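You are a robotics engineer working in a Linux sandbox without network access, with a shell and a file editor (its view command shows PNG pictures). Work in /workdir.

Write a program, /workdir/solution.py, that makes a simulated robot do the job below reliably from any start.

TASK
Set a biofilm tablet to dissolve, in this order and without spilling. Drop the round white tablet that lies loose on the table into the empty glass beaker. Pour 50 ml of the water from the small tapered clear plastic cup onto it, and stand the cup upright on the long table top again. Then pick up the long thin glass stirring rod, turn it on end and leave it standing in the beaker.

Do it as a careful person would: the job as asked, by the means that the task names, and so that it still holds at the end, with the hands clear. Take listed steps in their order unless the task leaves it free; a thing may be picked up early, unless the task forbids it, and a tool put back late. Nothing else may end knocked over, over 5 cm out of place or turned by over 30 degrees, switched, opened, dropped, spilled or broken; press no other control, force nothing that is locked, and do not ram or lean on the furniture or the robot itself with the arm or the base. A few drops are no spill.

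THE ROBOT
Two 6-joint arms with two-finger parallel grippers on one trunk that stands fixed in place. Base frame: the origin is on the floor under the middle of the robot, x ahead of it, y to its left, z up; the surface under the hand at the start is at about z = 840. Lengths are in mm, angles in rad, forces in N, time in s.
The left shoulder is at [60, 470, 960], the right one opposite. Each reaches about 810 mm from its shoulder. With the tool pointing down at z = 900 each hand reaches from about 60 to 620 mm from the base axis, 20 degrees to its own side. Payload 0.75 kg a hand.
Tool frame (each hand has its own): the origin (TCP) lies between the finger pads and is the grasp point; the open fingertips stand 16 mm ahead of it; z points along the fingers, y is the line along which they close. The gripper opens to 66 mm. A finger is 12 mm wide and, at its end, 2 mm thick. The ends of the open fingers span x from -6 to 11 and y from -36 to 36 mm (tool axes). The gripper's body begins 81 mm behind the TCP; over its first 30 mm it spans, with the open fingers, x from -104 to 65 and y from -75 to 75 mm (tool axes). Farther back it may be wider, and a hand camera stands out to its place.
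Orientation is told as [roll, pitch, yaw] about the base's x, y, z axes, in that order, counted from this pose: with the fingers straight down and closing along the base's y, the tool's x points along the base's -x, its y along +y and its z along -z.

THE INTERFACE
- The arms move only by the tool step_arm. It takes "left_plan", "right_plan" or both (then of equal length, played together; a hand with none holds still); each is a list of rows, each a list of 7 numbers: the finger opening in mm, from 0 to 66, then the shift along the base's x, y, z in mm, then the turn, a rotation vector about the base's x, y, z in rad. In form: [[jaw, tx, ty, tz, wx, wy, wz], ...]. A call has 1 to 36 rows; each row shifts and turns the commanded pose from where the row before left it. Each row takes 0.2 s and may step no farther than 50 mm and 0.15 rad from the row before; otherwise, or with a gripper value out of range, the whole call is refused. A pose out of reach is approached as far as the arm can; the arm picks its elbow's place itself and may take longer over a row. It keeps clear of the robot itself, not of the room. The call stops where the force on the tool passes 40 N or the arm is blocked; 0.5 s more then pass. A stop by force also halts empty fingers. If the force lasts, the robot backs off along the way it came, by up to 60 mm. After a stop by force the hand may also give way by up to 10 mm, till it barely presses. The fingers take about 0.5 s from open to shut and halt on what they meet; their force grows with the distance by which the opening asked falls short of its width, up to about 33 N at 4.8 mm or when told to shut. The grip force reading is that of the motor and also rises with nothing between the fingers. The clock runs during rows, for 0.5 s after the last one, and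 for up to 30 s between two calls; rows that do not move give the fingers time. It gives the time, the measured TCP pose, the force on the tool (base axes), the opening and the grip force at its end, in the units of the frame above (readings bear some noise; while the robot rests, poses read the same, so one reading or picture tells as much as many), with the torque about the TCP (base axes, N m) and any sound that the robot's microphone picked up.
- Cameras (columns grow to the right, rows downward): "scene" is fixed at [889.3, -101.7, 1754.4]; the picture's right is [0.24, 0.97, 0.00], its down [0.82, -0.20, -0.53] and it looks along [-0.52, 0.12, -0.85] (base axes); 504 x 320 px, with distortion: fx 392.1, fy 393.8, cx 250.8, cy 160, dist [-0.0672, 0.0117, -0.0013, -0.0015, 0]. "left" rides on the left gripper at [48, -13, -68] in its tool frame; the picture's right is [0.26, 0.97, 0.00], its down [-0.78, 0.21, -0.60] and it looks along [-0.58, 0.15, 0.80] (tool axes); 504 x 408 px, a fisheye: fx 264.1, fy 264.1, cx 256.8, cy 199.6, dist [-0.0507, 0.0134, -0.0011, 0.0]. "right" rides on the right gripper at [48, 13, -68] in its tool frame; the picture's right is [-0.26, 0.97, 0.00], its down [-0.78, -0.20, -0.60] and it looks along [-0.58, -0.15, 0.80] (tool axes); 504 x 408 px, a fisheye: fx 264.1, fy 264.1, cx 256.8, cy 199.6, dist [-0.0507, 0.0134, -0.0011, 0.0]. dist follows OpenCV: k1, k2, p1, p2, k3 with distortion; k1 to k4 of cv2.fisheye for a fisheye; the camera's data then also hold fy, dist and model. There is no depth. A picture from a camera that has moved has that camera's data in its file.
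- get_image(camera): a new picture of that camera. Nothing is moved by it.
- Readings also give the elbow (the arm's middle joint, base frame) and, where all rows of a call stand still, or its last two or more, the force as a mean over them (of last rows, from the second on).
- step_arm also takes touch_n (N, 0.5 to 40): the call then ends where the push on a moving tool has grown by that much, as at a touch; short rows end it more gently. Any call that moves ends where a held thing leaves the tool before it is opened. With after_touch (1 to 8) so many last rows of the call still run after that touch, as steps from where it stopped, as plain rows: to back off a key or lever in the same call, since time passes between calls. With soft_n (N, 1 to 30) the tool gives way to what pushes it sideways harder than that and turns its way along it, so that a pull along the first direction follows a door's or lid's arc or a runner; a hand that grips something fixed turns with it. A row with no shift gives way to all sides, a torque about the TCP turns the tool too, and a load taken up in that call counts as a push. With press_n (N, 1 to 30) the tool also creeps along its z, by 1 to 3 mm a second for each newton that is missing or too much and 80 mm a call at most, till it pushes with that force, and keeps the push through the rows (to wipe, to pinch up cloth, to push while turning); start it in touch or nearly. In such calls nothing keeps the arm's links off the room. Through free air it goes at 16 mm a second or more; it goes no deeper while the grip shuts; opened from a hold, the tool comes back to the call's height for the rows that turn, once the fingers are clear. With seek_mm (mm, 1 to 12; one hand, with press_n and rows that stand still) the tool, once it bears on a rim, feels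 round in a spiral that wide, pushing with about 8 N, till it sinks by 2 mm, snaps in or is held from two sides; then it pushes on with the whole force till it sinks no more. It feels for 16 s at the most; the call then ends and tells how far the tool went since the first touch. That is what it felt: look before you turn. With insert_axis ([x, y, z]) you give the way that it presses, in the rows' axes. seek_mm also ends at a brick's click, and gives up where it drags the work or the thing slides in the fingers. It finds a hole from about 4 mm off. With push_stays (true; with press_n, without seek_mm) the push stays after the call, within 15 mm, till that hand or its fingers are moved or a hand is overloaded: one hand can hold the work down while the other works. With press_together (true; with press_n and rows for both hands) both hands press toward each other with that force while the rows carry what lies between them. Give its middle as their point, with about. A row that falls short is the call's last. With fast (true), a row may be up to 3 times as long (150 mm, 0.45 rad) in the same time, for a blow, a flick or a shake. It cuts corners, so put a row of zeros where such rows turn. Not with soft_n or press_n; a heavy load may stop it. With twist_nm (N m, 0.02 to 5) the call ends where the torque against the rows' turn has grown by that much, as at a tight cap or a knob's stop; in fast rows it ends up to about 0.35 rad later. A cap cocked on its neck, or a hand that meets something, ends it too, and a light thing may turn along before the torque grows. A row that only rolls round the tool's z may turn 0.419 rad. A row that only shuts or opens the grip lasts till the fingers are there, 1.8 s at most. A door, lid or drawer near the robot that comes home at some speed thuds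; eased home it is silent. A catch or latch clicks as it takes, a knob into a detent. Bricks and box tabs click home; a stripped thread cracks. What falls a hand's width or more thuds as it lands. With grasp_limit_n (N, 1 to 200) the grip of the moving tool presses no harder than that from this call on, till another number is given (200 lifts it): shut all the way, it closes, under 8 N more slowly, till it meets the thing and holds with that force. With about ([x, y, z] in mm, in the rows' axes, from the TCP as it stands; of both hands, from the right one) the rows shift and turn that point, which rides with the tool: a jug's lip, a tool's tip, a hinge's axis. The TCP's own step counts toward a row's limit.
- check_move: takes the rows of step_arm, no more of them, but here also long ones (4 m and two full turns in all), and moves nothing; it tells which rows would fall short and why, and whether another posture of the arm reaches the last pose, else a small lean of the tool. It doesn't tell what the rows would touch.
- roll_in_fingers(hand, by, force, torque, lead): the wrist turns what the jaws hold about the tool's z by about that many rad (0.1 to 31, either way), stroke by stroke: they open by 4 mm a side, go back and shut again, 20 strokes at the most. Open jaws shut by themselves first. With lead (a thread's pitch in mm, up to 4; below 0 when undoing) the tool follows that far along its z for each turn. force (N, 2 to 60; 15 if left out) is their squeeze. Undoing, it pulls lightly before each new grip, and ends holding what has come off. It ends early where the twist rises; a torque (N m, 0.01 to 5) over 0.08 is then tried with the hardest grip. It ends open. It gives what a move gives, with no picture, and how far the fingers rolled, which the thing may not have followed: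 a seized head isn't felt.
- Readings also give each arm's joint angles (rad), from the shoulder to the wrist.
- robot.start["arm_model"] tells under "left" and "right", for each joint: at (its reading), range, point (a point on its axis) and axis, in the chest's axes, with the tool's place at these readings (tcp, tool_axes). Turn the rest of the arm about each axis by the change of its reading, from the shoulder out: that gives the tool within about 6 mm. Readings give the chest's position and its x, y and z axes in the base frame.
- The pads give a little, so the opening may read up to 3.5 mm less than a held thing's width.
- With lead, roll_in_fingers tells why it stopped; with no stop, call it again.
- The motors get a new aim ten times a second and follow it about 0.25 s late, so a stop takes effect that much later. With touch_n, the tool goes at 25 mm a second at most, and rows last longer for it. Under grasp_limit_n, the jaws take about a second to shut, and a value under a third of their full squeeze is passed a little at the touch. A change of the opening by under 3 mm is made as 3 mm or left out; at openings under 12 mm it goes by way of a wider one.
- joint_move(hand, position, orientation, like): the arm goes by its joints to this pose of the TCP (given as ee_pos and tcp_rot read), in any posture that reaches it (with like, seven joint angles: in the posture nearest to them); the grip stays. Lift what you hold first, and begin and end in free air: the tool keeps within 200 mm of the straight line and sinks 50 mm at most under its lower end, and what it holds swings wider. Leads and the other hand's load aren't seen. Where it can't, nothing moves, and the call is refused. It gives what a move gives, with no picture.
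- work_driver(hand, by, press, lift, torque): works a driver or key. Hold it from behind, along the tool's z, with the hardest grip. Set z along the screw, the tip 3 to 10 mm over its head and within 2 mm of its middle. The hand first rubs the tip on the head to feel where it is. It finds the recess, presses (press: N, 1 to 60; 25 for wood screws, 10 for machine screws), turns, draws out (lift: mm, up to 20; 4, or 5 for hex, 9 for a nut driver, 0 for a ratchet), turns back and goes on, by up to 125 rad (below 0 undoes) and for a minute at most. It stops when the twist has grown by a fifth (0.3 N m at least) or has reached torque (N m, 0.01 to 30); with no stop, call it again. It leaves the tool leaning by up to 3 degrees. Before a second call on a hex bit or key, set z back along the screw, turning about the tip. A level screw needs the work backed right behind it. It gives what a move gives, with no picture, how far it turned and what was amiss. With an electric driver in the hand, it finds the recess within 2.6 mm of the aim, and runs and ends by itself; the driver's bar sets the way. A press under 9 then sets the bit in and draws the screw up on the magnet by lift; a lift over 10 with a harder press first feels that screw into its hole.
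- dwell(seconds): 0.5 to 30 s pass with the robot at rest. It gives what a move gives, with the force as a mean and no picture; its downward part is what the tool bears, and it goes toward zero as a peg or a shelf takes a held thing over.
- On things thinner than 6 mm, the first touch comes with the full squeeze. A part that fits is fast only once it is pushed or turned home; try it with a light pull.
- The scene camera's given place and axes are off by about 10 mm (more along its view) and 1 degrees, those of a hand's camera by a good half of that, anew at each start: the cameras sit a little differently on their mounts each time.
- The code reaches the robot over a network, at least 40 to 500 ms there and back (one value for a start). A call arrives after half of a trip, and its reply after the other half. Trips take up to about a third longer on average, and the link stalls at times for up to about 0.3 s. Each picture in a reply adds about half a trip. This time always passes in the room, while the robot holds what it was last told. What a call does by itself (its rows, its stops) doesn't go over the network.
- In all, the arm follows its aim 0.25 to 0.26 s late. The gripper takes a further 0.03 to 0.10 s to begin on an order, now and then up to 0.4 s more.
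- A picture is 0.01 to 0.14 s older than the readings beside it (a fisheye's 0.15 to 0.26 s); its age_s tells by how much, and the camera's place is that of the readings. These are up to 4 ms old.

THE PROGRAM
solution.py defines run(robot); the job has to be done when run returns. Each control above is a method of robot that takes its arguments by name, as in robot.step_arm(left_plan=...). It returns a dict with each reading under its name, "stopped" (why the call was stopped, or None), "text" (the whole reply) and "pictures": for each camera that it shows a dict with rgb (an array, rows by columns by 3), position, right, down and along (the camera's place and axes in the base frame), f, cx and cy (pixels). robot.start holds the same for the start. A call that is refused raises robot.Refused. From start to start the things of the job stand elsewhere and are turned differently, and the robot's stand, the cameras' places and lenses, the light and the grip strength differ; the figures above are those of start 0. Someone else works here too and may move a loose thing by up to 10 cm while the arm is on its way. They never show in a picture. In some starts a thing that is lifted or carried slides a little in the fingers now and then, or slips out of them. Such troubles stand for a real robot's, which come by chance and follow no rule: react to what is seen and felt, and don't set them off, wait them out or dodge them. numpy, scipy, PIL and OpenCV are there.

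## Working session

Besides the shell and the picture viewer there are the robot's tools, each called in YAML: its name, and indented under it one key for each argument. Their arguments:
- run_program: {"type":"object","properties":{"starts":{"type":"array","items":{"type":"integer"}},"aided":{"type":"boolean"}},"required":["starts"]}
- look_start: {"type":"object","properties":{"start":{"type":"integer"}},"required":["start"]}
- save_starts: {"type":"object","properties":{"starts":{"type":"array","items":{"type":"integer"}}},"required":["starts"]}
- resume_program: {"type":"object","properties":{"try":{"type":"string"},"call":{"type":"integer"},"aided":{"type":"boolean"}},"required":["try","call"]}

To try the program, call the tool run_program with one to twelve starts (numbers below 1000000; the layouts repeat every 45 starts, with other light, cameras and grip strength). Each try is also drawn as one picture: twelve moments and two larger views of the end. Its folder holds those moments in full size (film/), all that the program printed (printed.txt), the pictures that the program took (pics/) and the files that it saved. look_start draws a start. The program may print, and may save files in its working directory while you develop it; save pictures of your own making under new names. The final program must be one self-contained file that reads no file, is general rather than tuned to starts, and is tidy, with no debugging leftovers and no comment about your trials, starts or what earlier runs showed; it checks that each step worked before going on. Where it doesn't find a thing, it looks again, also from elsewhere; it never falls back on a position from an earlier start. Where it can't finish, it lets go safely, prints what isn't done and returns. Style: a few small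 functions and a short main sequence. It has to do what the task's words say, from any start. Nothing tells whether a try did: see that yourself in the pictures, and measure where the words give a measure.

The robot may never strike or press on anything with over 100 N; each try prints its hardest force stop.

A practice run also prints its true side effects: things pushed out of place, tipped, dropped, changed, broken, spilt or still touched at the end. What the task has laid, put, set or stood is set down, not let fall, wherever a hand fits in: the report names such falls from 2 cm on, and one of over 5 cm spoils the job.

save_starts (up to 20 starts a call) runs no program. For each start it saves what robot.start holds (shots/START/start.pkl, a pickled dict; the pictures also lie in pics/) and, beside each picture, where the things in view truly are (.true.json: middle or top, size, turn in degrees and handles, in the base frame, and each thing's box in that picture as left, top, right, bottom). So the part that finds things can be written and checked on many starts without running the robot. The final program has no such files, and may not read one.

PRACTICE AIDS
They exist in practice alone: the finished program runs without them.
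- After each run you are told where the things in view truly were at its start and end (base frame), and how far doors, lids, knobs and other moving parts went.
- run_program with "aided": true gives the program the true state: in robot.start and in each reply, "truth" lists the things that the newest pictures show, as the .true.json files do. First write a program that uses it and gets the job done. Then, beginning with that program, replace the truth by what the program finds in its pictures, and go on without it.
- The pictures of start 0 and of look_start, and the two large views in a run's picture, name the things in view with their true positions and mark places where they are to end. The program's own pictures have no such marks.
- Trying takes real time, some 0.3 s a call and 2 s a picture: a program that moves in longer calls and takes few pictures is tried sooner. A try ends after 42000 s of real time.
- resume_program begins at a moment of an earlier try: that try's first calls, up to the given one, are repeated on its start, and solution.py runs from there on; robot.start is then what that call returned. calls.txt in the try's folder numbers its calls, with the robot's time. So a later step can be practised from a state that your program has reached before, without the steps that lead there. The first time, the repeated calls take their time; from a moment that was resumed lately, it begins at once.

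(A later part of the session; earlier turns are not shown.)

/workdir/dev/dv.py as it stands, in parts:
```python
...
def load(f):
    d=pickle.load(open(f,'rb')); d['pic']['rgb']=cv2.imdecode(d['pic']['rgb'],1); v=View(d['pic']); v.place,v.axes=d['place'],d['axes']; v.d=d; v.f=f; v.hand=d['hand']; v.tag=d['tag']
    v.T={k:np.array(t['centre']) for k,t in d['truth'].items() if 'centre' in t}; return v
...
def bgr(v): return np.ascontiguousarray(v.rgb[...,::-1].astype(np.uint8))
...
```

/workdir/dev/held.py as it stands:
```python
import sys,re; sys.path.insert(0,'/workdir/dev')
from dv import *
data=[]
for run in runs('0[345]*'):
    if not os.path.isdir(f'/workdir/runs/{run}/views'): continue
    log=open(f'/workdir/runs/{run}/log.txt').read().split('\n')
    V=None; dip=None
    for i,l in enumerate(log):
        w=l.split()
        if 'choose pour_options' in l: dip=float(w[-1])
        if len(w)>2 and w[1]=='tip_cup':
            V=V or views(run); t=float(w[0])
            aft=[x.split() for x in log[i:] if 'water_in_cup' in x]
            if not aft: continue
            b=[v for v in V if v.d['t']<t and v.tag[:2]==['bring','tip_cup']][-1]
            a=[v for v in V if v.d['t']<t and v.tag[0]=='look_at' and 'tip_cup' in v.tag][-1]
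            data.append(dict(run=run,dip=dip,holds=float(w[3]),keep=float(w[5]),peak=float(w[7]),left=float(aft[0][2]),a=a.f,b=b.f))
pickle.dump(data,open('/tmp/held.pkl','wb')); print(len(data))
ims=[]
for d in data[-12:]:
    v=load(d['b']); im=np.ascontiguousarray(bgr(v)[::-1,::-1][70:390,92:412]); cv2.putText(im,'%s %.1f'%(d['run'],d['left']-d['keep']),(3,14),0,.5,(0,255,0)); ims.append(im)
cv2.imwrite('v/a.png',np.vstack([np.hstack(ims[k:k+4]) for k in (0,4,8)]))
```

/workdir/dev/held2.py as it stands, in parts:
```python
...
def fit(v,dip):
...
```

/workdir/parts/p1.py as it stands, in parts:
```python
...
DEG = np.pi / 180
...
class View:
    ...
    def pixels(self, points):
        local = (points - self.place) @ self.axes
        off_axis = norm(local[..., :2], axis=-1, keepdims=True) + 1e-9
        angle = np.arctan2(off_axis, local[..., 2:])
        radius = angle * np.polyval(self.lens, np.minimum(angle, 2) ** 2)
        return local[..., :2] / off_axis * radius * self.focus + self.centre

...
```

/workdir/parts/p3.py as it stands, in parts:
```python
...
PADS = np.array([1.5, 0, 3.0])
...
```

View /workdir/v/a.png

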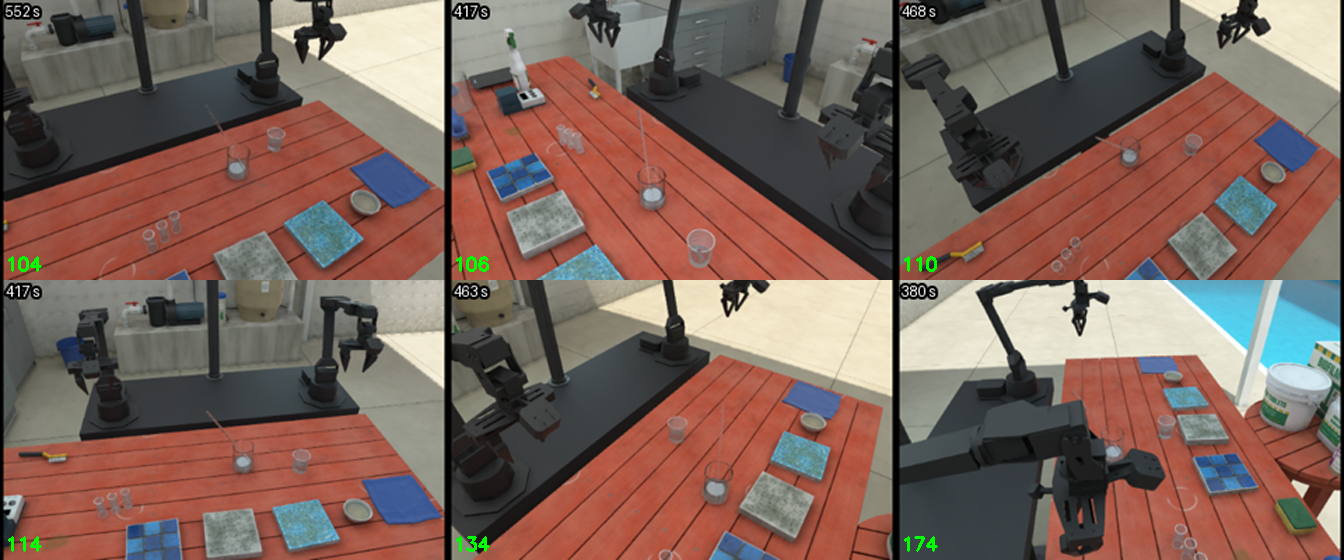

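```bash
cd /workdir && python3 dev/held.py && rm -f v/*.png && python3 - <<'EOF'
import sys; sys.path.insert(0,'/workdir/dev')
from held2 import *
data=pickle.load(open('/tmp/held.pkl','rb')); ims=[]
for d in data:
    if not d['run'].startswith('051'): continue
    out=[]
    for k in 'ab':
        v=load(d[k]); seat,s,C=max((fit(v,(d['dip']+p)*DEG) for p in (-1.5,0,1.5,8)),key=lambda r:r[1])
        out.append('| %5.1f %s %.2f'%(seat[0]/DEG-d['dip'],seat[1:]-PADS,s))
        if '110' in d['run']:
            im=bgr(v)
            for u in v.pixels(np.concatenate(C)): cv2.circle(im,(int(round(u[0])),int(round(u[1]))),1,(0,255,0),-1)
            ims.append(np.ascontiguousarray(im[::-1,::-1][70:390,92:412]))
    print(d['run'],d['dip'],'err %.1f'%(d['left']-d['keep']),*out)
cv2.imwrite('v/a.png',np.hstack(ims))
EOF
```

```text
51
051_start104 40.0 err -0.2 |   0.7 [-4.  -0.2  2.9] 1.10 |   0.8 [-4.  0.  3.] 0.99
051_start106 40.0 err -0.6 |   0.0 [-0.9 -0.4  1.9] 1.04 |   1.5 [-0.2 -0.4  2.9] 0.92
051_start110 40.0 err 10.1 |   4.6 [-6.   0.4 -1. ] 1.06 |  10.0 [-8.3  0.2 -6.7] 1.10
051_start110 40.0 err -1.5 |   0.1 [-2.4  0.2  1.7] 1.11 |   4.0 [-7.3  0.4 -2. ] 1.03
051_start114 40.0 err -1.0 |   0.1 [0.4 0.4 5. ] 1.10 |   1.4 [-0.3  0.2  2.9] 1.05
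051_start134 40.0 err 0.1 |   1.2 [-2.9  0.2  0.2] 0.80 |   2.9 [-2.6  0.2  1.3] 0.80
051_start174 40.0 err -0.1 |  -1.8 [3.  0.  6.9] 1.01 |   1.5 [3.  0.  8.4] 1.04
```

View /workdir/v/a.png

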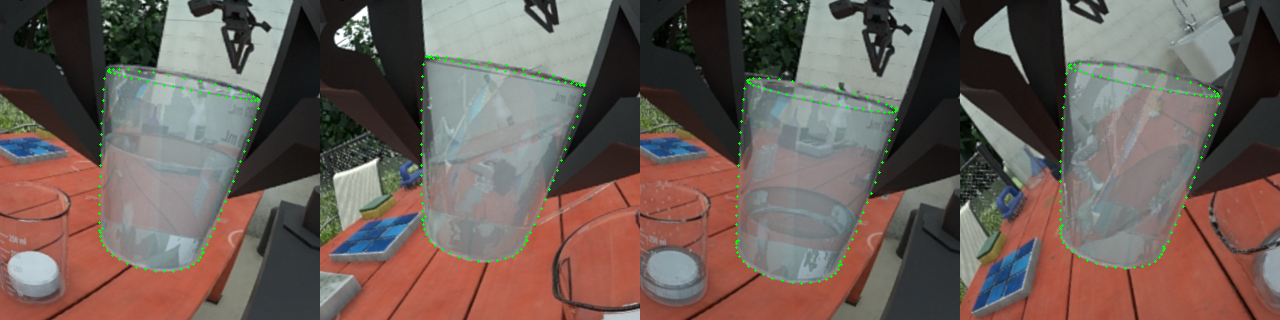

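```bash
cd /workdir && cat parts/p1.py parts/p2.py parts/p3.py > solution.py && wc solution.py parts/*.py && awk '{ if (length($0)>110) print FILENAME": "FNR": "length($0) }' solution.py | head -50; cat parts/p1.py
```

```text
  1192   7066  54454 solution.py
   475   2874  22909 parts/p1.py
   164   1076   8264 parts/p2.py
   553   3116  23281 parts/p3.py
    10     83    468 parts/survey.py
  2394  14215 109376 total
solution.py: 317: 112
"""Drop a tablet into a beaker, pour 50 ml of water on it and stand a stirring rod in it.

The arms read their poses some degrees wrong, so every hand picture is placed by the seams
between the table's planks, and the pictures together calibrate the arm. Things are found
and approached in those pictures. Lengths are in mm, angles in rad.
"""
from collections import namedtuple
from contextlib import suppress
from functools import cached_property, partial
from itertools import product

import cv2
import numpy as np
from numpy.linalg import norm
from scipy import ndimage
from scipy.optimize import brentq, least_squares
from scipy.spatial.transform import Rotation

DEG = np.pi / 180
X, Y, Z = np.eye(3)

# Radius at the foot and at the top, height, and the scores needed at a new and at the known place.
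Shape = namedtuple("Shape", "name foot top height match rematch")
TABLET = Shape("tablet", 25.0, 24.0, 20.0, 0.55, 0.3)
BEAKER = Shape("beaker", 34.0, 34.4, 92.5, 0.41, 0.22)
CUP = Shape("cup", 22.0, 28.8, 67.0, 0.48, 0.13)
ROD = Shape("rod", 3.5, 3.5, 250.0, 0.66, 0.4)
CUP_FLOOR, CUP_LIP, LEVELS = 1.5, 68.0, np.arange(5, 58, 0.1)
TABLE_Z, SHOULDER_Z, PLANK = 840.0, 960.0, 88.0
WORK_AREA = np.array([[190.0, -660.0], [740.0, 600.0]])
DOSE_ML = 50.0

# The arm. A posture is: waist, shoulder, elbow, forearm roll, wrist pitch, wrist roll.
UPPER_ARM, CRANK, FOREARM, HAND = 305.85, 0.196, 300.0, 199.7
JOINT_LOW = np.array([-2.9, -1.7, 0.62, -1.3, -1.75, -3.03])
JOINT_HIGH = np.array([2.9, 1.19, 2.9, 1.3, 2.12, 3.03])
# With a straighter elbow or a farther wrist than this, friction can read as a blow and stop the arm.
EASY_ELBOW, EASY_REACH = 0.9, 568.0
TOOL_IN_HAND = np.array([[0.0, 0, 1], [0, 1, 0], [-1, 0, 0]])
TOOL_DOWN = np.diag([-1.0, 1, -1])
OPEN = 66.0
# Spread of: joint offsets, sag of three joints, camera turn, camera shift, shoulder x and z.
ERROR_SPREAD = np.r_[np.array([1.5, 1.5, 2, 3.5, 3, 1, 0.5, 1.5, 0.7, 0.3, 0.3, 0.7]) * DEG,
                     1.5, 1.5, 1.5, 20, 10]
PLAY = np.r_[[0.2 * DEG] * 3, [1.3] * 3]


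class Trouble(Exception):
    """A step cannot be carried out."""


# ---------------------------------------------------------------- geometry

def turn(rotvec):
    return Rotation.from_rotvec(rotvec).as_matrix()


def turn_between(new, old):
    return Rotation.from_matrix(new @ np.swapaxes(old, -1, -2)).as_rotvec()


def unit(v):
    return v / (norm(v, axis=-1, keepdims=True) + 1e-12)


def heading(angle):
    return np.stack([np.cos(angle), np.sin(angle), np.zeros_like(angle)], -1)


def compass(count):
    return heading(np.arange(count) * 2 * np.pi / count)


def lattice(*axes):
    return np.stack(np.meshgrid(*axes, indexing="ij"), -1).reshape(-1, len(axes)).astype(float)


def pick(image, uv):
    """Values of a one-channel image at fractional (column, row) places."""
    return ndimage.map_coordinates(image, [uv[..., 1], uv[..., 0]], order=1, mode="nearest")


def disc(size):
    return cv2.getStructuringElement(cv2.MORPH_ELLIPSE, (size, size))


# ---------------------------------------------------------------- pictures

class View:
    """A hand camera's picture, with the camera's place and axes."""

    def __init__(self, picture):
        self.rgb = np.asarray(picture["rgb"], np.float32)
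        self.focus = np.array([picture["f"], picture["fy"]])
        self.centre = np.array([picture["cx"], picture["cy"]])
        self.lens = np.r_[np.asarray(picture["dist"])[::-1], 1]
        self.place = np.array(picture["position"], float)
        self.axes = np.array([picture[key] for key in ("right", "down", "along")], float).T

    def pixels(self, points):
        local = (points - self.place) @ self.axes
        off_axis = norm(local[..., :2], axis=-1, keepdims=True) + 1e-9
        angle = np.arctan2(off_axis, local[..., 2:])
        radius = angle * np.polyval(self.lens, np.minimum(angle, 2) ** 2)
        return local[..., :2] / off_axis * radius * self.focus + self.centre

    def rays(self, uv):
        """Directions through pixels, in the camera's axes."""
        flat = (uv - self.centre) / self.focus
        angle = radius = norm(flat, axis=-1, keepdims=True) + 1e-9
        for _ in range(8):
            angle = radius / np.polyval(self.lens, angle ** 2)
        return np.concatenate([flat / radius * np.sin(angle), np.cos(angle)], -1)

    def at(self, image, points):
        return pick(image, self.pixels(points))

    @cached_property
    def wood(self):
        """Where the red table top shows."""
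        red, green, blue = cv2.split(cv2.GaussianBlur(self.rgb, (0, 0), 1))
        return (red - np.maximum(green, blue)) / (red + 40) > 0.27

    @cached_property
    def wood_colour(self):
        return np.median(self.rgb[self.wood] if self.wood.any() else self.rgb[:, 250], axis=0)

    @cached_property
    def light(self):
        """Logarithm of each colour's brightness against the table's."""
        floor = 0.1 * self.wood_colour[0]
        return np.log((self.rgb + floor) / (self.wood_colour + floor))

    @cached_property
    def dim(self):
        """0 on the table and on all that is as bright in some colour, more on what is dark."""
        return -np.log((self.rgb.max(2) / self.wood_colour[0] + 0.1) / 1.1)

    @cached_property
    def pale(self):
        """0 on the table, about 1 on what is white or grey, between them on glass."""
        tint = np.log(self.wood_colour + 0.1 * self.wood_colour[0])
        weights = np.float32([-1, 0.5, 0.5])
        return self.light @ weights / max(-tint @ weights, 0.2)

    @cached_property
    def haze(self):
        """How much white is mixed in: none on the table and in its seams, a little on glass."""
        red, rest = self.wood_colour[0], self.wood_colour[1:].mean()
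        mixed = self.rgb[..., 1:].mean(2) - self.rgb[..., 0] * rest / red
        return cv2.GaussianBlur(mixed / max(red - rest, 20), (0, 0), 0.6)

    @cached_property
    def clear(self):
        """1 where neither the robot nor the lens's edge is in the way."""
        dark = (self.rgb.max(2) < 0.45 * self.wood_colour[0]).astype(np.uint8)
        dark = cv2.morphologyEx(dark, cv2.MORPH_OPEN, disc(9))
        dark[[0, -1]] = dark[:, [0, -1]] = 1
        return 1 - cv2.dilate(dark, disc(7)).astype(np.float32)


def seam_rays(view):
    """Rays through the dark lines on the table, and the normals of their planes of sight."""
    ridges = []
    for scale in (1.2, 3.0):
        dx, dy, xx, xy, yy = (ndimage.gaussian_filter(view.light[..., 0], scale, order=order)
                              for order in ((0, 1), (1, 0), (0, 2), (1, 1), (2, 0)))
        angle = np.arctan2(2 * xy, xx - yy) / 2
        bend = np.maximum((xx + yy) / 2 + np.hypot((xx - yy) / 2, xy), 1e-6)
        offset = -(dx * np.cos(angle) + dy * np.sin(angle)) / bend
        ridges.append((bend * scale ** 2, offset, angle, np.full_like(bend, 2.5 * scale + 1)))
    depth, offset, angle, width = np.where(ridges[0][0] > ridges[1][0], *ridges)
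    on = (depth > 0.05) & (abs(offset) < 0.5)
    across = heading(angle[on])[:, :2]
    uv = np.argwhere(on)[:, ::-1] + across * offset[on, None]
    rays = view.rays(uv)
    normals = unit(np.cross(rays, view.rays(uv + across[:, ::-1] * [1, -1])))
    keep = (rays @ view.axes[2] < -0.15) & (abs(normals @ view.axes[1]) < 0.25)
    keep &= view.place[0] + rays @ view.axes[0] * (TABLE_Z - view.place[2]) / (rays @ view.axes[2]) < 950
    for side in (-1, 1):
        keep &= pick(view.wood.astype(float), uv + side * across * width[on, None]) > 0.9
    return rays[keep], normals[keep]


def seam_misses(place, axes, rays, seam_x):
    """Angles by which the rays miss the nearest seam; one seam runs along y at seam_x."""
    ahead, rise, height = rays @ axes[0], rays @ axes[2], place[..., 2:] - TABLE_Z
    hit = place[..., :1] - ahead * height / np.minimum(rise, -0.02)
    reach = seam_x + np.round((hit - seam_x) / PLANK) * PLANK - place[..., :1]
    return (ahead * height + rise * reach) / np.hypot(height, reach)


def search_seams(view, rays, normals):
    """From a rough camera pose: the pose that lines the seams up, and the x of a seam."""
    fit = least_squares(lambda w: np.r_[normals @ (turn(w) @ view.axes)[1] / 0.03, w / 0.06],
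                        np.zeros(3), loss="cauchy")
    options = []
    for pitch, lift in product(np.arange(-9, 9.1, 0.5), range(-30, 31, 3)):
        axes, place = turn(Y * pitch * DEG) @ turn(fit.x) @ view.axes, view.place + lift * Z
        hit = place[0] - rays @ axes[0] * (place[2] - TABLE_Z) / np.minimum(rays @ axes[2], -0.02)
        wave = np.exp(2j * np.pi * hit / PLANK).mean()
        options.append((abs(wave) - 2e-5 * lift ** 2 - 2e-4 * pitch ** 2,
                        place, axes, np.angle(wave) * PLANK / (2 * np.pi)))
    return max(options, key=lambda option: option[0])[1:]


def fit_seams(place, axes, rays, seam_x):
    """The camera pose that the seams give and the weight it deserves, or None."""
    def misses(d):
        seams = seam_misses(place + d[3:], turn(d[:3]) @ axes, rays, seam_x)
        return np.r_[seams / 0.004, d / PLAY / 15]

    change = np.zeros(6)
    for tolerance in (2, 0.5):
        fit = least_squares(misses, change, loss="cauchy", f_scale=tolerance, x_scale=PLAY)
        change = fit.x
    good = abs(fit.fun[:-6]) < 1
    if good.sum() < max(60, 0.4 * len(rays)):
        return None
    knowledge = fit.jac[:-6].T @ fit.jac[:-6] * min(1, 300 / good.sum())
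    weight = np.linalg.inv(np.linalg.inv(knowledge + np.diag(1e-6 / PLAY ** 2)) + np.diag(PLAY ** 2))
    return place + change[3:], turn(change[:3]) @ axes, np.linalg.cholesky((weight + weight.T) / 2).T


def fingertip_outline(gap):
    """Points on the edges of both fingertips that a hand camera sees, in the tool frame."""
    back, front = np.array([-3.45, 0.35, 16]), np.array([6.55, 0.35, 16])
    share = np.linspace(0.1, 1, 10)[:, None]
    edges = np.r_[np.linspace(back, front, 12)[2:-2], back + share * [-6.1, 1.4, -20],
                  front + [0, 1.1, 0] + share * [4.3, 8.0, -20]] + Y * gap / 2
    return np.r_[edges, edges * [1, -1, 1]]


def fit_mount(view, side, gap):
    """The camera's place and axes in the tool frame, from where it sees the fingertips."""
    place = np.array([48, 12.5 * side, -68.3])
    axes = np.array([[-0.2574 * side, -0.7748, -0.5774],
                     [0.9663, -0.2071 * side, -0.1529 * side],
                     [-0.0011 * side, -0.5973, 0.8020]])
    red, wood = cv2.resize(view.rgb[..., 0], None, fx=2, fy=2), view.wood_colour[0]
    dark = red < (wood + np.median(red[(red > 15) & (red < 0.45 * wood)])) / 2.1
    dark = cv2.morphologyEx(dark.astype(np.uint8), cv2.MORPH_OPEN, disc(9))
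    distance = ndimage.distance_transform_edt(1 - dark) - ndimage.distance_transform_edt(dark)
    distance = ndimage.gaussian_filter(distance, 1) / 2
    view.place, view.axes = place, axes

    def misses(shift, roll=0.0):
        points = (fingertip_outline(gap) - place - shift) @ turn(Z * roll) + place
        return pick(distance, view.pixels(points) * 2 + 0.5)

    shifts = lattice(*[range(-20, 21, 2)] * 3)
    shift = shifts[np.minimum(abs(misses(shifts[:, None])), 10).mean(1).argmin()]
    fit = least_squares(lambda d: np.r_[misses(d[:3], d[3] * DEG), d[3] / 2], np.r_[shift, 0],
                        loss="cauchy")
    if np.median(abs(fit.fun)) > 0.6:
        return None
    return place + fit.x[:3], turn(Z * fit.x[3] * DEG) @ axes


# ---------------------------------------------------------------- the arms

def hand_pose(postures):
    """The TCP's place, from the shoulder, and the tool's axes for one posture or many."""
    waist, shoulder, elbow, twist, pitch, roll = np.moveaxis(postures[..., None], -2, 0)
    base = turn(Z * waist)
    upper = base @ turn(Y * (shoulder + CRANK))
    fore = base @ turn(Y * (shoulder + elbow - np.pi / 2))
    hand = fore @ turn(X * twist) @ turn(Y * pitch) @ turn(X * roll)
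    return UPPER_ARM * upper[..., 2] + FOREARM * fore[..., 0] + HAND * hand[..., 0], hand @ TOOL_IN_HAND


def to_polar(posture):
    """A posture as: waist, the TCP's radius and height, forearm roll, dip, wrist roll."""
    waist, shoulder, elbow, twist, pitch, roll = posture
    dips = np.array([CRANK, elbow, elbow + pitch]) + shoulder - np.pi / 2
    links = np.array([UPPER_ARM, FOREARM, HAND])
    return np.array([waist, links @ np.cos(dips), -links @ np.sin(dips), twist, dips[2], roll])


def from_polar(polar):
    waist, radius, height, twist, dip, roll = polar
    out, up = radius - HAND * np.cos(dip), height + HAND * np.sin(dip)
    stretch = (out ** 2 + up ** 2 - UPPER_ARM ** 2 - FOREARM ** 2) / (2 * UPPER_ARM * FOREARM)
    bend = np.arccos(np.clip(stretch, -0.99, 0.92))
    lean = np.arctan2(out, up) - np.arctan2(FOREARM * np.sin(bend), UPPER_ARM + FOREARM * np.cos(bend))
    return np.array([waist, lean - CRANK, bend + CRANK, twist, dip - lean - bend + np.pi / 2, roll])


def friction_lag(posture):
    """How far each joint rests from its aim after turning backward (row 0) or forward (row 1)."""
    lifting = 0.45 + to_polar(posture)[1] / 285
    return np.array([[0.13, lifting, 0.85, 0, 0.42, 0.22], [-0.13, 0.22, -0.05, 0, -0.2, -0.22]]) * DEG


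class Arm:
    """One arm with its gripper and camera. It learns its own errors from its pictures."""

    def __init__(self, robot, name):
        self.robot, self.name, self.side = robot, name, 1 if name == "right" else -1
        self.signs = np.array([self.side, 1, 1, self.side, 1, self.side])
        self.shoulder = np.add(robot.start["chest position"], robot.start["arm_model"][name]["point"][1])
        self.errors, self.drift, self.fixes = np.zeros(len(ERROR_SPREAD)), np.zeros(6), []
        self.mount = self.seam_x = None
        self.trim, self.jaw = np.zeros((2, 6)), OPEN
        self.views, self.overview, self.places = [], [], {}
        self.other = self.load = None
        self.read(robot.start)
        self.aim = self.posture

    def read(self, reply):
        self.posture = np.delete(reply[f"{self.name}_joint angles"], 2) * self.signs
        self.gap = reply[f"{self.name}_finger_gap"]

    def camera_pose(self, postures, errors):
        """Where the camera truly is at these readings, if the arm has these errors."""
        _, shoulder, elbow, _, pitch, _ = np.moveaxis(postures, -1, 0)
        upper, fore, hand = np.sin(shoulder + CRANK), np.sin(shoulder + elbow), np.sin(shoulder + elbow + pitch)
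        loads = np.stack([0.54 * upper + 0.4 * fore + 0.11 * hand, 0.8 * fore + 0.22 * hand, hand], -1)
        true = postures + errors[:6]
        true[..., [1, 2, 4]] += errors[6:9] * loads
        place, axes = hand_pose(true)
        place = place + self.shoulder + [errors[15], 0, errors[16]] + axes @ (self.mount[0] + errors[12:15])
        return place, axes @ turn(errors[9:12]) @ self.mount[1]

    def tool_pose(self, postures=None):
        """The TCP's true place and the tool's true axes, now or at other readings."""
        place, axes = self.camera_pose(self.posture if postures is None else postures, self.errors)
        axes = turn(self.drift[:3]) @ axes @ self.mount[1].T
        return place + self.drift[3:] - axes @ self.mount[0], axes

    def to_room(self, points, posture=None):
        place, axes = self.tool_pose(posture)
        return place + points @ axes.T

    def to_tool(self, points):
        place, axes = self.tool_pose()
        return (points - place) @ axes

    def calibrate(self, fix):
        """Fit the arm's errors to all camera poses that the seams have given."""
        self.fixes.append((self.posture, *fix))
        postures, places, axes, weights = map(np.array, zip(*self.fixes))

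        def misses(errors):
            place, ax = self.camera_pose(postures, errors)
            return np.einsum("nij,nj->ni", weights, np.c_[turn_between(axes, ax), places - place])

        self.errors = least_squares(lambda e: np.r_[misses(e).ravel(), e / ERROR_SPREAD], self.errors,
                                    loss="soft_l1", f_scale=3, x_scale=ERROR_SPREAD, ftol=1e-4).x
        self.drift = PLAY ** 2 * (weights[-1].T @ misses(self.errors)[-1])

    def look(self):
        """Take a picture and work out truly from where it was taken."""
        view = View(self.robot.get_image(camera=self.name)["pictures"][self.name])
        self.mount = self.mount or fit_mount(view, self.side, self.gap)
        if self.mount is None:
            return
        self.views = [*self.views[-5:], view]
        self.set_camera(view)
        rays, normals = seam_rays(view)
        place, axes = view.place, view.axes
        if place[2] > TABLE_Z + 75 and len(rays) > (200 if len(self.fixes) < 3 else 60):
            if len(self.fixes) < 3:
                place, axes, seam_x = search_seams(view, rays, normals)
                self.seam_x = self.seam_x if self.fixes else seam_x
                place = place + X * ((self.seam_x - seam_x + PLANK / 2) % PLANK - PLANK / 2)
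            fix = fit_seams(place, axes, rays, self.seam_x)
            likely = fix and norm(fix[0] - place) < 15 and norm(turn_between(fix[1], axes)) < 2.5 * DEG
            if likely or (fix and len(self.fixes) < 4):
                self.calibrate(fix)
                self.set_camera(view)

    def set_camera(self, view):
        place, axes = self.tool_pose()
        view.place, view.axes = place + axes @ self.mount[0], axes @ self.mount[1]

    def outward(self, place):
        """The level direction from the shoulder to a place."""
        return unit((place - self.shoulder) * [1, 1, 0])

    def solve(self, target, dip, roll=0.0, point=np.zeros(3), axes=None):
        """The posture that brings a point of the tool to the target, or None.

        The fingers point away from the shoulder, dip below the level and roll about their
        length, which keeps the wrist calm; or, near to that, they take the given axes."""
        tilt = turn(Y * dip) @ turn(X * roll) @ TOOL_IN_HAND
        lever, way = tilt @ point, target - self.shoulder
        radius = np.hypot(way[0], way[1])
        swing = np.arcsin(np.clip(lever[1] / radius, -1, 1))
        waist = np.arctan2(way[1], way[0]) - swing
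        posture = from_polar([waist, radius * np.cos(swing) - lever[0], way[2] - lever[2], 0, dip, roll])
        weights = np.array([1, 1, 1, 300, 300, 10 if axes is None else 300, 15])
        axes = turn(Z * waist) @ tilt if axes is None else axes
        for _ in range(7):
            trials = posture + np.r_[np.zeros((1, 6)), 1e-4 * np.eye(6)]
            places, turns = self.tool_pose(trials)
            misses = np.c_[places + turns @ point - target, turn_between(turns, axes), trials[:, 3]] * weights
            step = np.linalg.lstsq((misses[1:] - misses[0]).T / 1e-4, -misses[0], rcond=None)[0]
            posture = posture + step / max(1, abs(step).max() / 0.3)
            if abs(step).max() < 1e-3:
                return posture if np.all((posture > JOINT_LOW) & (posture < JOINT_HIGH)) else None
        return None

    def arrive(self, reply, aim):
        """Take in the reply to a move, and check that the hand has got there."""
        self.read(reply)
        places, axes = hand_pose(np.array([aim, self.posture]))
        if reply["stopped"] or norm(places[0] - places[1]) > 80 or norm(turn_between(*axes)) > 0.2:
            self.aim = self.posture
            raise Trouble(f"the {self.name} arm stopped: {reply['stopped'] or 'it fell short'}")
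        self.aim = aim

    def jump(self, posture):
        """Go to a posture by the joints; afterwards the arm's aim is known exactly."""
        place, axes = hand_pose(posture)
        self.arrive(self.robot.joint_move(
            hand=self.name, position=(place + self.shoulder).tolist(),
            orientation=Rotation.from_matrix(axes @ TOOL_DOWN).as_euler("xyz").tolist(),
            like=np.insert(posture * self.signs, 2, 0).tolist()), posture)

    def send(self, aims, **options):
        """Play a row for each aim."""
        for first in range(0, len(aims), 36):
            batch = np.array([self.aim, *aims[first:first + 36]])
            places, axes = hand_pose(batch)
            rows = np.c_[np.full(len(batch) - 1, self.jaw), np.diff(places, axis=0),
                         turn_between(axes[1:], axes[:-1])]
            self.arrive(self.robot.step_arm(**{f"{self.name}_plan": rows.tolist()}, **options), batch[-1])

    def follow(self, path):
        """Go along closely spaced postures, aiming ahead of the joints' friction."""
        aims, last, lag = [], self.posture, self.posture - self.aim
        trend, wanted, joints = np.full(6, -1), lag, np.arange(6)
        for posture in [*path, path[-1], path[-1]]:
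            moved = abs(posture - last) > 0.0015
            trend, last = np.where(moved, posture > last, trend), np.where(moved, posture, last)
            wanted = np.where(trend < 0, wanted, (friction_lag(posture) + self.trim)[trend, joints])
            lag = lag + np.clip(wanted - lag, -0.016, 0.016)
            aims.append(posture - lag)
        self.send(aims + [path[-1] - wanted])
        learnt = np.flatnonzero(trend[:3] >= 0)
        self.trim[trend[learnt], learnt] += 0.7 * (self.posture - path[-1])[learnt]
        self.trim = np.clip(self.trim, -0.008, 0.008)

    def go(self, *postures, speed=140.0):
        """Move through postures in straight level-and-upright lines, easing in and out."""
        if any(posture is None for posture in postures):
            raise Trouble(f"a place is out of the {self.name} arm's reach")
        if abs(self.posture[3] - self.aim[3]) > 0.4:  # a straight wrist has wound itself up
            self.jump(self.aim)
        corners = np.array([to_polar(posture) for posture in (self.posture, *postures)])
        lengths = norm(np.diff(corners, axis=0) * [max(*corners[:, 1], 400), 1, 1, 350, 350, 350], axis=1)
        marks = np.r_[0, np.cumsum(lengths + 1e-6)]
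        count = int(marks[-1] / (0.2 * speed)) + 3
        pace = np.minimum(np.minimum(np.arange(count), np.arange(count)[::-1]) + 1, 3)
        stations = np.cumsum(pace) / pace.sum() * marks[-1]
        polar = np.transpose([np.interp(stations, marks, column) for column in corners.T])
        self.trim *= np.exp(-marks[-1] / 200)
        self.follow([from_polar(row) for row in polar])

    def park(self, *postures, speed=140.0):
        """Move through postures into free air, and make sure of the arm's aim there."""
        self.go(*postures, speed=speed)
        self.jump(postures[-1])

    def settle(self, posture, within=1.5):
        """Creep on until the readings agree with the posture."""
        for _ in range(3):
            if norm(hand_pose(self.posture)[0] - hand_pose(posture)[0]) < within:
                return
            self.go(posture, speed=40)

    def grip(self, jaw, force=200):
        self.jaw = jaw
        self.send([self.aim] * 5, grasp_limit_n=force)
```

```bash
cd /workdir && cat parts/p2.py
```

```text
# ---------------------------------------------------------------- finding things

def on_table(place):
    return np.array([place[0], place[1], TABLE_Z])


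def around(place, reach):
    return np.array([place[:2] - reach, place[:2] + reach])


def top_view(view, images, area, cell, height):
    """The images as seen from above on a level plane; rows run along x, columns along y."""
    xs, ys = (np.arange(low, high, cell) for low, high in area.T)
    uv = view.pixels(lattice(xs, ys, [TABLE_Z + height])).reshape(len(xs), len(ys), 2).astype(np.float32)
    return [cv2.remap(image, uv, None, cv2.INTER_LINEAR) for image in images]


def round_scores(view, shape, area, cell):
    """How well the outline of a round thing fits at each place: 0 for not, about 1 for fully."""
    margin = int((shape.top + 6) / cell) + 1
    padded = area + np.array([[-1], [1]]) * margin * cell
    images = [cv2.GaussianBlur(image, (0, 0), 0.7)
              for image in (view.light[..., 0], view.light[..., 2], view.pale, view.dim)]
    red, blue, pale, dim, clear = top_view(view, [*images, view.clear], padded, cell, shape.height)
    foot, foot_clear = top_view(view, [images[2], view.clear], padded, cell, 1)
    rows, columns = red.shape
    towards = [view.place[i] - area[0, i] - cell * np.arange(red.shape[i] - 2 * margin) for i in (0, 1)]

    def ring(image, radius):
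        i, j = np.round(way[:2] * radius / cell).astype(int) + margin
        return image[i:rows - 2 * margin + i, j:columns - 2 * margin + j]

    def ridge(image):
        return ring(image, shape.top) - np.maximum(ring(image, shape.top - 3.5), ring(image, shape.top + 3.5))

    total = 0
    for way in compass(36):
        facing = np.float32(towards[0][:, None] * way[0] + towards[1] * way[1] > shape.foot)
        step = ring(foot, shape.foot - 2.5) - ring(foot, shape.foot + 2.5)
        if shape is TABLET:
            edge = ring(blue, shape.top - 2) - ring(blue, shape.top + 2)
            white = np.minimum(ring(pale, shape.top / 2) - 0.5, ring(red, shape.top / 2) + 0.2) * 8
            fit = np.minimum(np.maximum(edge / 0.3, facing * step / 0.3), white)
        elif shape is CUP:
            fit = (ridge(blue) + np.clip(ridge(red), -1, 0)) / 0.12
        else:
            fit = np.maximum(ridge(dim) / 0.12, np.minimum(ridge(pale), ridge(dim) + 0.05) / 0.08)
        total += (np.tanh(np.maximum(fit, -0.3)) - 0.2) * ring(clear, shape.top)
        if shape is not TABLET:
            total += (np.tanh(step / 0.08) - 0.4) * facing * ring(foot_clear, shape.foot)
    return total / 36


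def best_place(scores, area, cell):
    return on_table(area[0] + cell * np.array(np.unravel_index(scores.argmax(), scores.shape)))


def find_round(view, shape, area=WORK_AREA):
    """The middle of the thing's foot, and the score of the match."""
    scores = round_scores(view, shape, area, 1.4)
    near = around(best_place(scores, area, 1.4), 3)
    return best_place(round_scores(view, shape, near, 0.3), near, 0.3), scores.max()


def table_mosaic(views, points):
    """The haze at points of the table, and whether they are seen; near, steep views count most."""
    sums = np.zeros((2, *points.shape[:-1]), np.float32)
    for view in views:
        uv, way = view.pixels(points), view.place - points
        weight = (unit(way)[..., 2] * 300 / norm(way, axis=-1)) ** 4 * pick(view.clear, uv)
        sums += weight * np.array([pick(view.haze, uv), np.ones_like(weight)])
    return np.dstack([sums[0] / (sums[1] + 1e-6), sums[1] > 0.01]).astype(np.float32)


def rod_ridge(mosaic, gap, contrast=0.05):
    """Near 1 where a place is hazier than the bare table gap columns to both its sides."""
    left, right = np.roll(mosaic, gap, 1), np.roll(mosaic, -gap, 1)
    sides, seen = np.maximum(left, right)[..., 0], (mosaic * left * right)[..., 1]
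    ridge = np.clip((mosaic[..., 0] - sides) / contrast, -0.3, 1) * (sides < 0.17)
    return ridge * seen + 0.3 * (1 - seen)


def find_rod(views, area):
    """The best match for the lying rod, a hazy line of its length: its ends and the score."""
    cell, options = 2.0, []
    xs, ys = (np.arange(low, high, cell) for low, high in area.T)
    mosaic = table_mosaic(views, lattice(xs, ys, [TABLE_Z + ROD.top]).reshape(len(xs), len(ys), 3))
    mosaic = cv2.GaussianBlur(mosaic, (0, 0), 0.6)
    centre, size = np.array(mosaic.shape[:2]) / 2, int(norm(mosaic.shape[:2]))
    expected = on_table(area[0] + cell * centre)
    for along in compass(240)[:120]:
        across = np.cross(Z, along)
        frame = np.array([across[1::-1], along[1::-1]]).T
        turned = cv2.warpAffine(mosaic, np.c_[frame, centre[::-1] - frame.sum(1) * size / 2], (size, size),
                                flags=cv2.INTER_LINEAR | cv2.WARP_INVERSE_MAP)
        scores = cv2.blur(rod_ridge(turned, 3), (1, int(ROD.height / cell)))
        i, j = np.array(np.unravel_index(scores.argmax(), scores.shape)) - size / 2
        options.append((scores.max(), expected + cell * (i * along + j * across), along))
    return refine_rod(views, *max(options, key=lambda option: option[0])[1:], expected)


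def refine_rod(views, centre, direction, expected):
    """Fit the rod's line and ends finely; if no end shows, keep its middle near the expected one."""
    lengths, offsets, options = np.arange(-184, 185, 2.0), np.arange(-22, 22.1, 0.5), []
    for angle in np.arange(-3, 3.1, 0.25) * DEG:
        along = turn(Z * angle) @ direction
        across = np.cross(Z, along)
        points = centre + lengths[:, None, None] * along + offsets[:, None] * across
        strip = cv2.blur(table_mosaic(views, points + ROD.top * Z), (9, 1))
        scores, sharp = (cv2.blur(rod_ridge(strip, 14, contrast), (1, 125))[62:-62, 18:-18]
                         for contrast in (0.05, 0.25))
        middles = points[62:-62, 18:-18]
        total = scores + sharp - 0.002 * abs((middles - expected) @ along)
        best = np.unravel_index(total.argmax(), total.shape)
        options.append((total[best], middles[best] + np.outer([-0.5, 0.5], ROD.height * along), scores[best]))
    return max(options, key=lambda option: option[0])[1:]


def cup_bore(height):
    return 22.0 + 0.107 * height


def ml_below(level, tilt=0.0):
    """What the tilted cup holds under a surface that meets its lower side at this level."""
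    heights = np.arange(CUP_FLOOR + 0.05, CUP_LIP, 0.1)
    radius = cup_bore(heights)
    edge = np.clip((cup_bore(level) - (level - heights) / np.tan(max(tilt, 1e-3))) / radius, -1, 1)
    return (radius ** 2 * (np.arccos(edge) - edge * np.sqrt(1 - edge ** 2))).sum() * 0.1 / 1000


def fit_rim(view, shape, place):
    """Where the cup's white or the beaker's dark rim puts its foot, near a guess, and the match.

    The more of the rim is hidden, the nearer the match lies to an undecided 0.4."""
    image = view.light[..., 2] if shape is CUP else view.dim
    ridge = ndimage.gaussian_filter(image, 1) - ndimage.gaussian_filter(image, 3)
    rim = shape.top * compass(72) + shape.height * Z
    for step in (1.2, 0.2):
        places = place + step * lattice(*[range(-6, 7)] * 3)
        uv = view.pixels(places[:, None] + rim)
        scores = (np.tanh(pick(ridge, uv) / 0.15) * pick(view.clear, uv)).mean(1)
        place = places[scores.argmax()]
    return place, (scores.max() + 0.04) / (view.at(view.clear, place + rim).mean() + 0.1)


def level_scores(view, place):
    """For each of LEVELS, how clearly the water's darker surface ends there, near and far."""
    red, out = ndimage.gaussian_filter(view.light[..., 0], 0.7), place - view.place
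    arc = heading(np.arctan2(out[1], out[0]) + np.linspace(-65, 65, 40) * DEG)
    scores = []
    for far in (1, -1):
        edge = place + LEVELS[:, None, None] * Z + (cup_bore(LEVELS) - 1.2)[:, None, None] * arc * far
        scores.append(np.tanh((view.at(red, edge + far * Z) - view.at(red, edge - far * Z)) / 0.05).mean(1))
    return (np.mean(scores, 0) + np.min(scores, 0)) / 2


def water_in_cup(scores):
    """The millilitres that the level scores of some pictures point to."""
    scores = ndimage.gaussian_filter1d(np.mean(scores, 0), 3)
    if scores.max() < 0.25:
        raise Trouble("the water's level cannot be seen")
    return ml_below(LEVELS[scores.argmax()])
```

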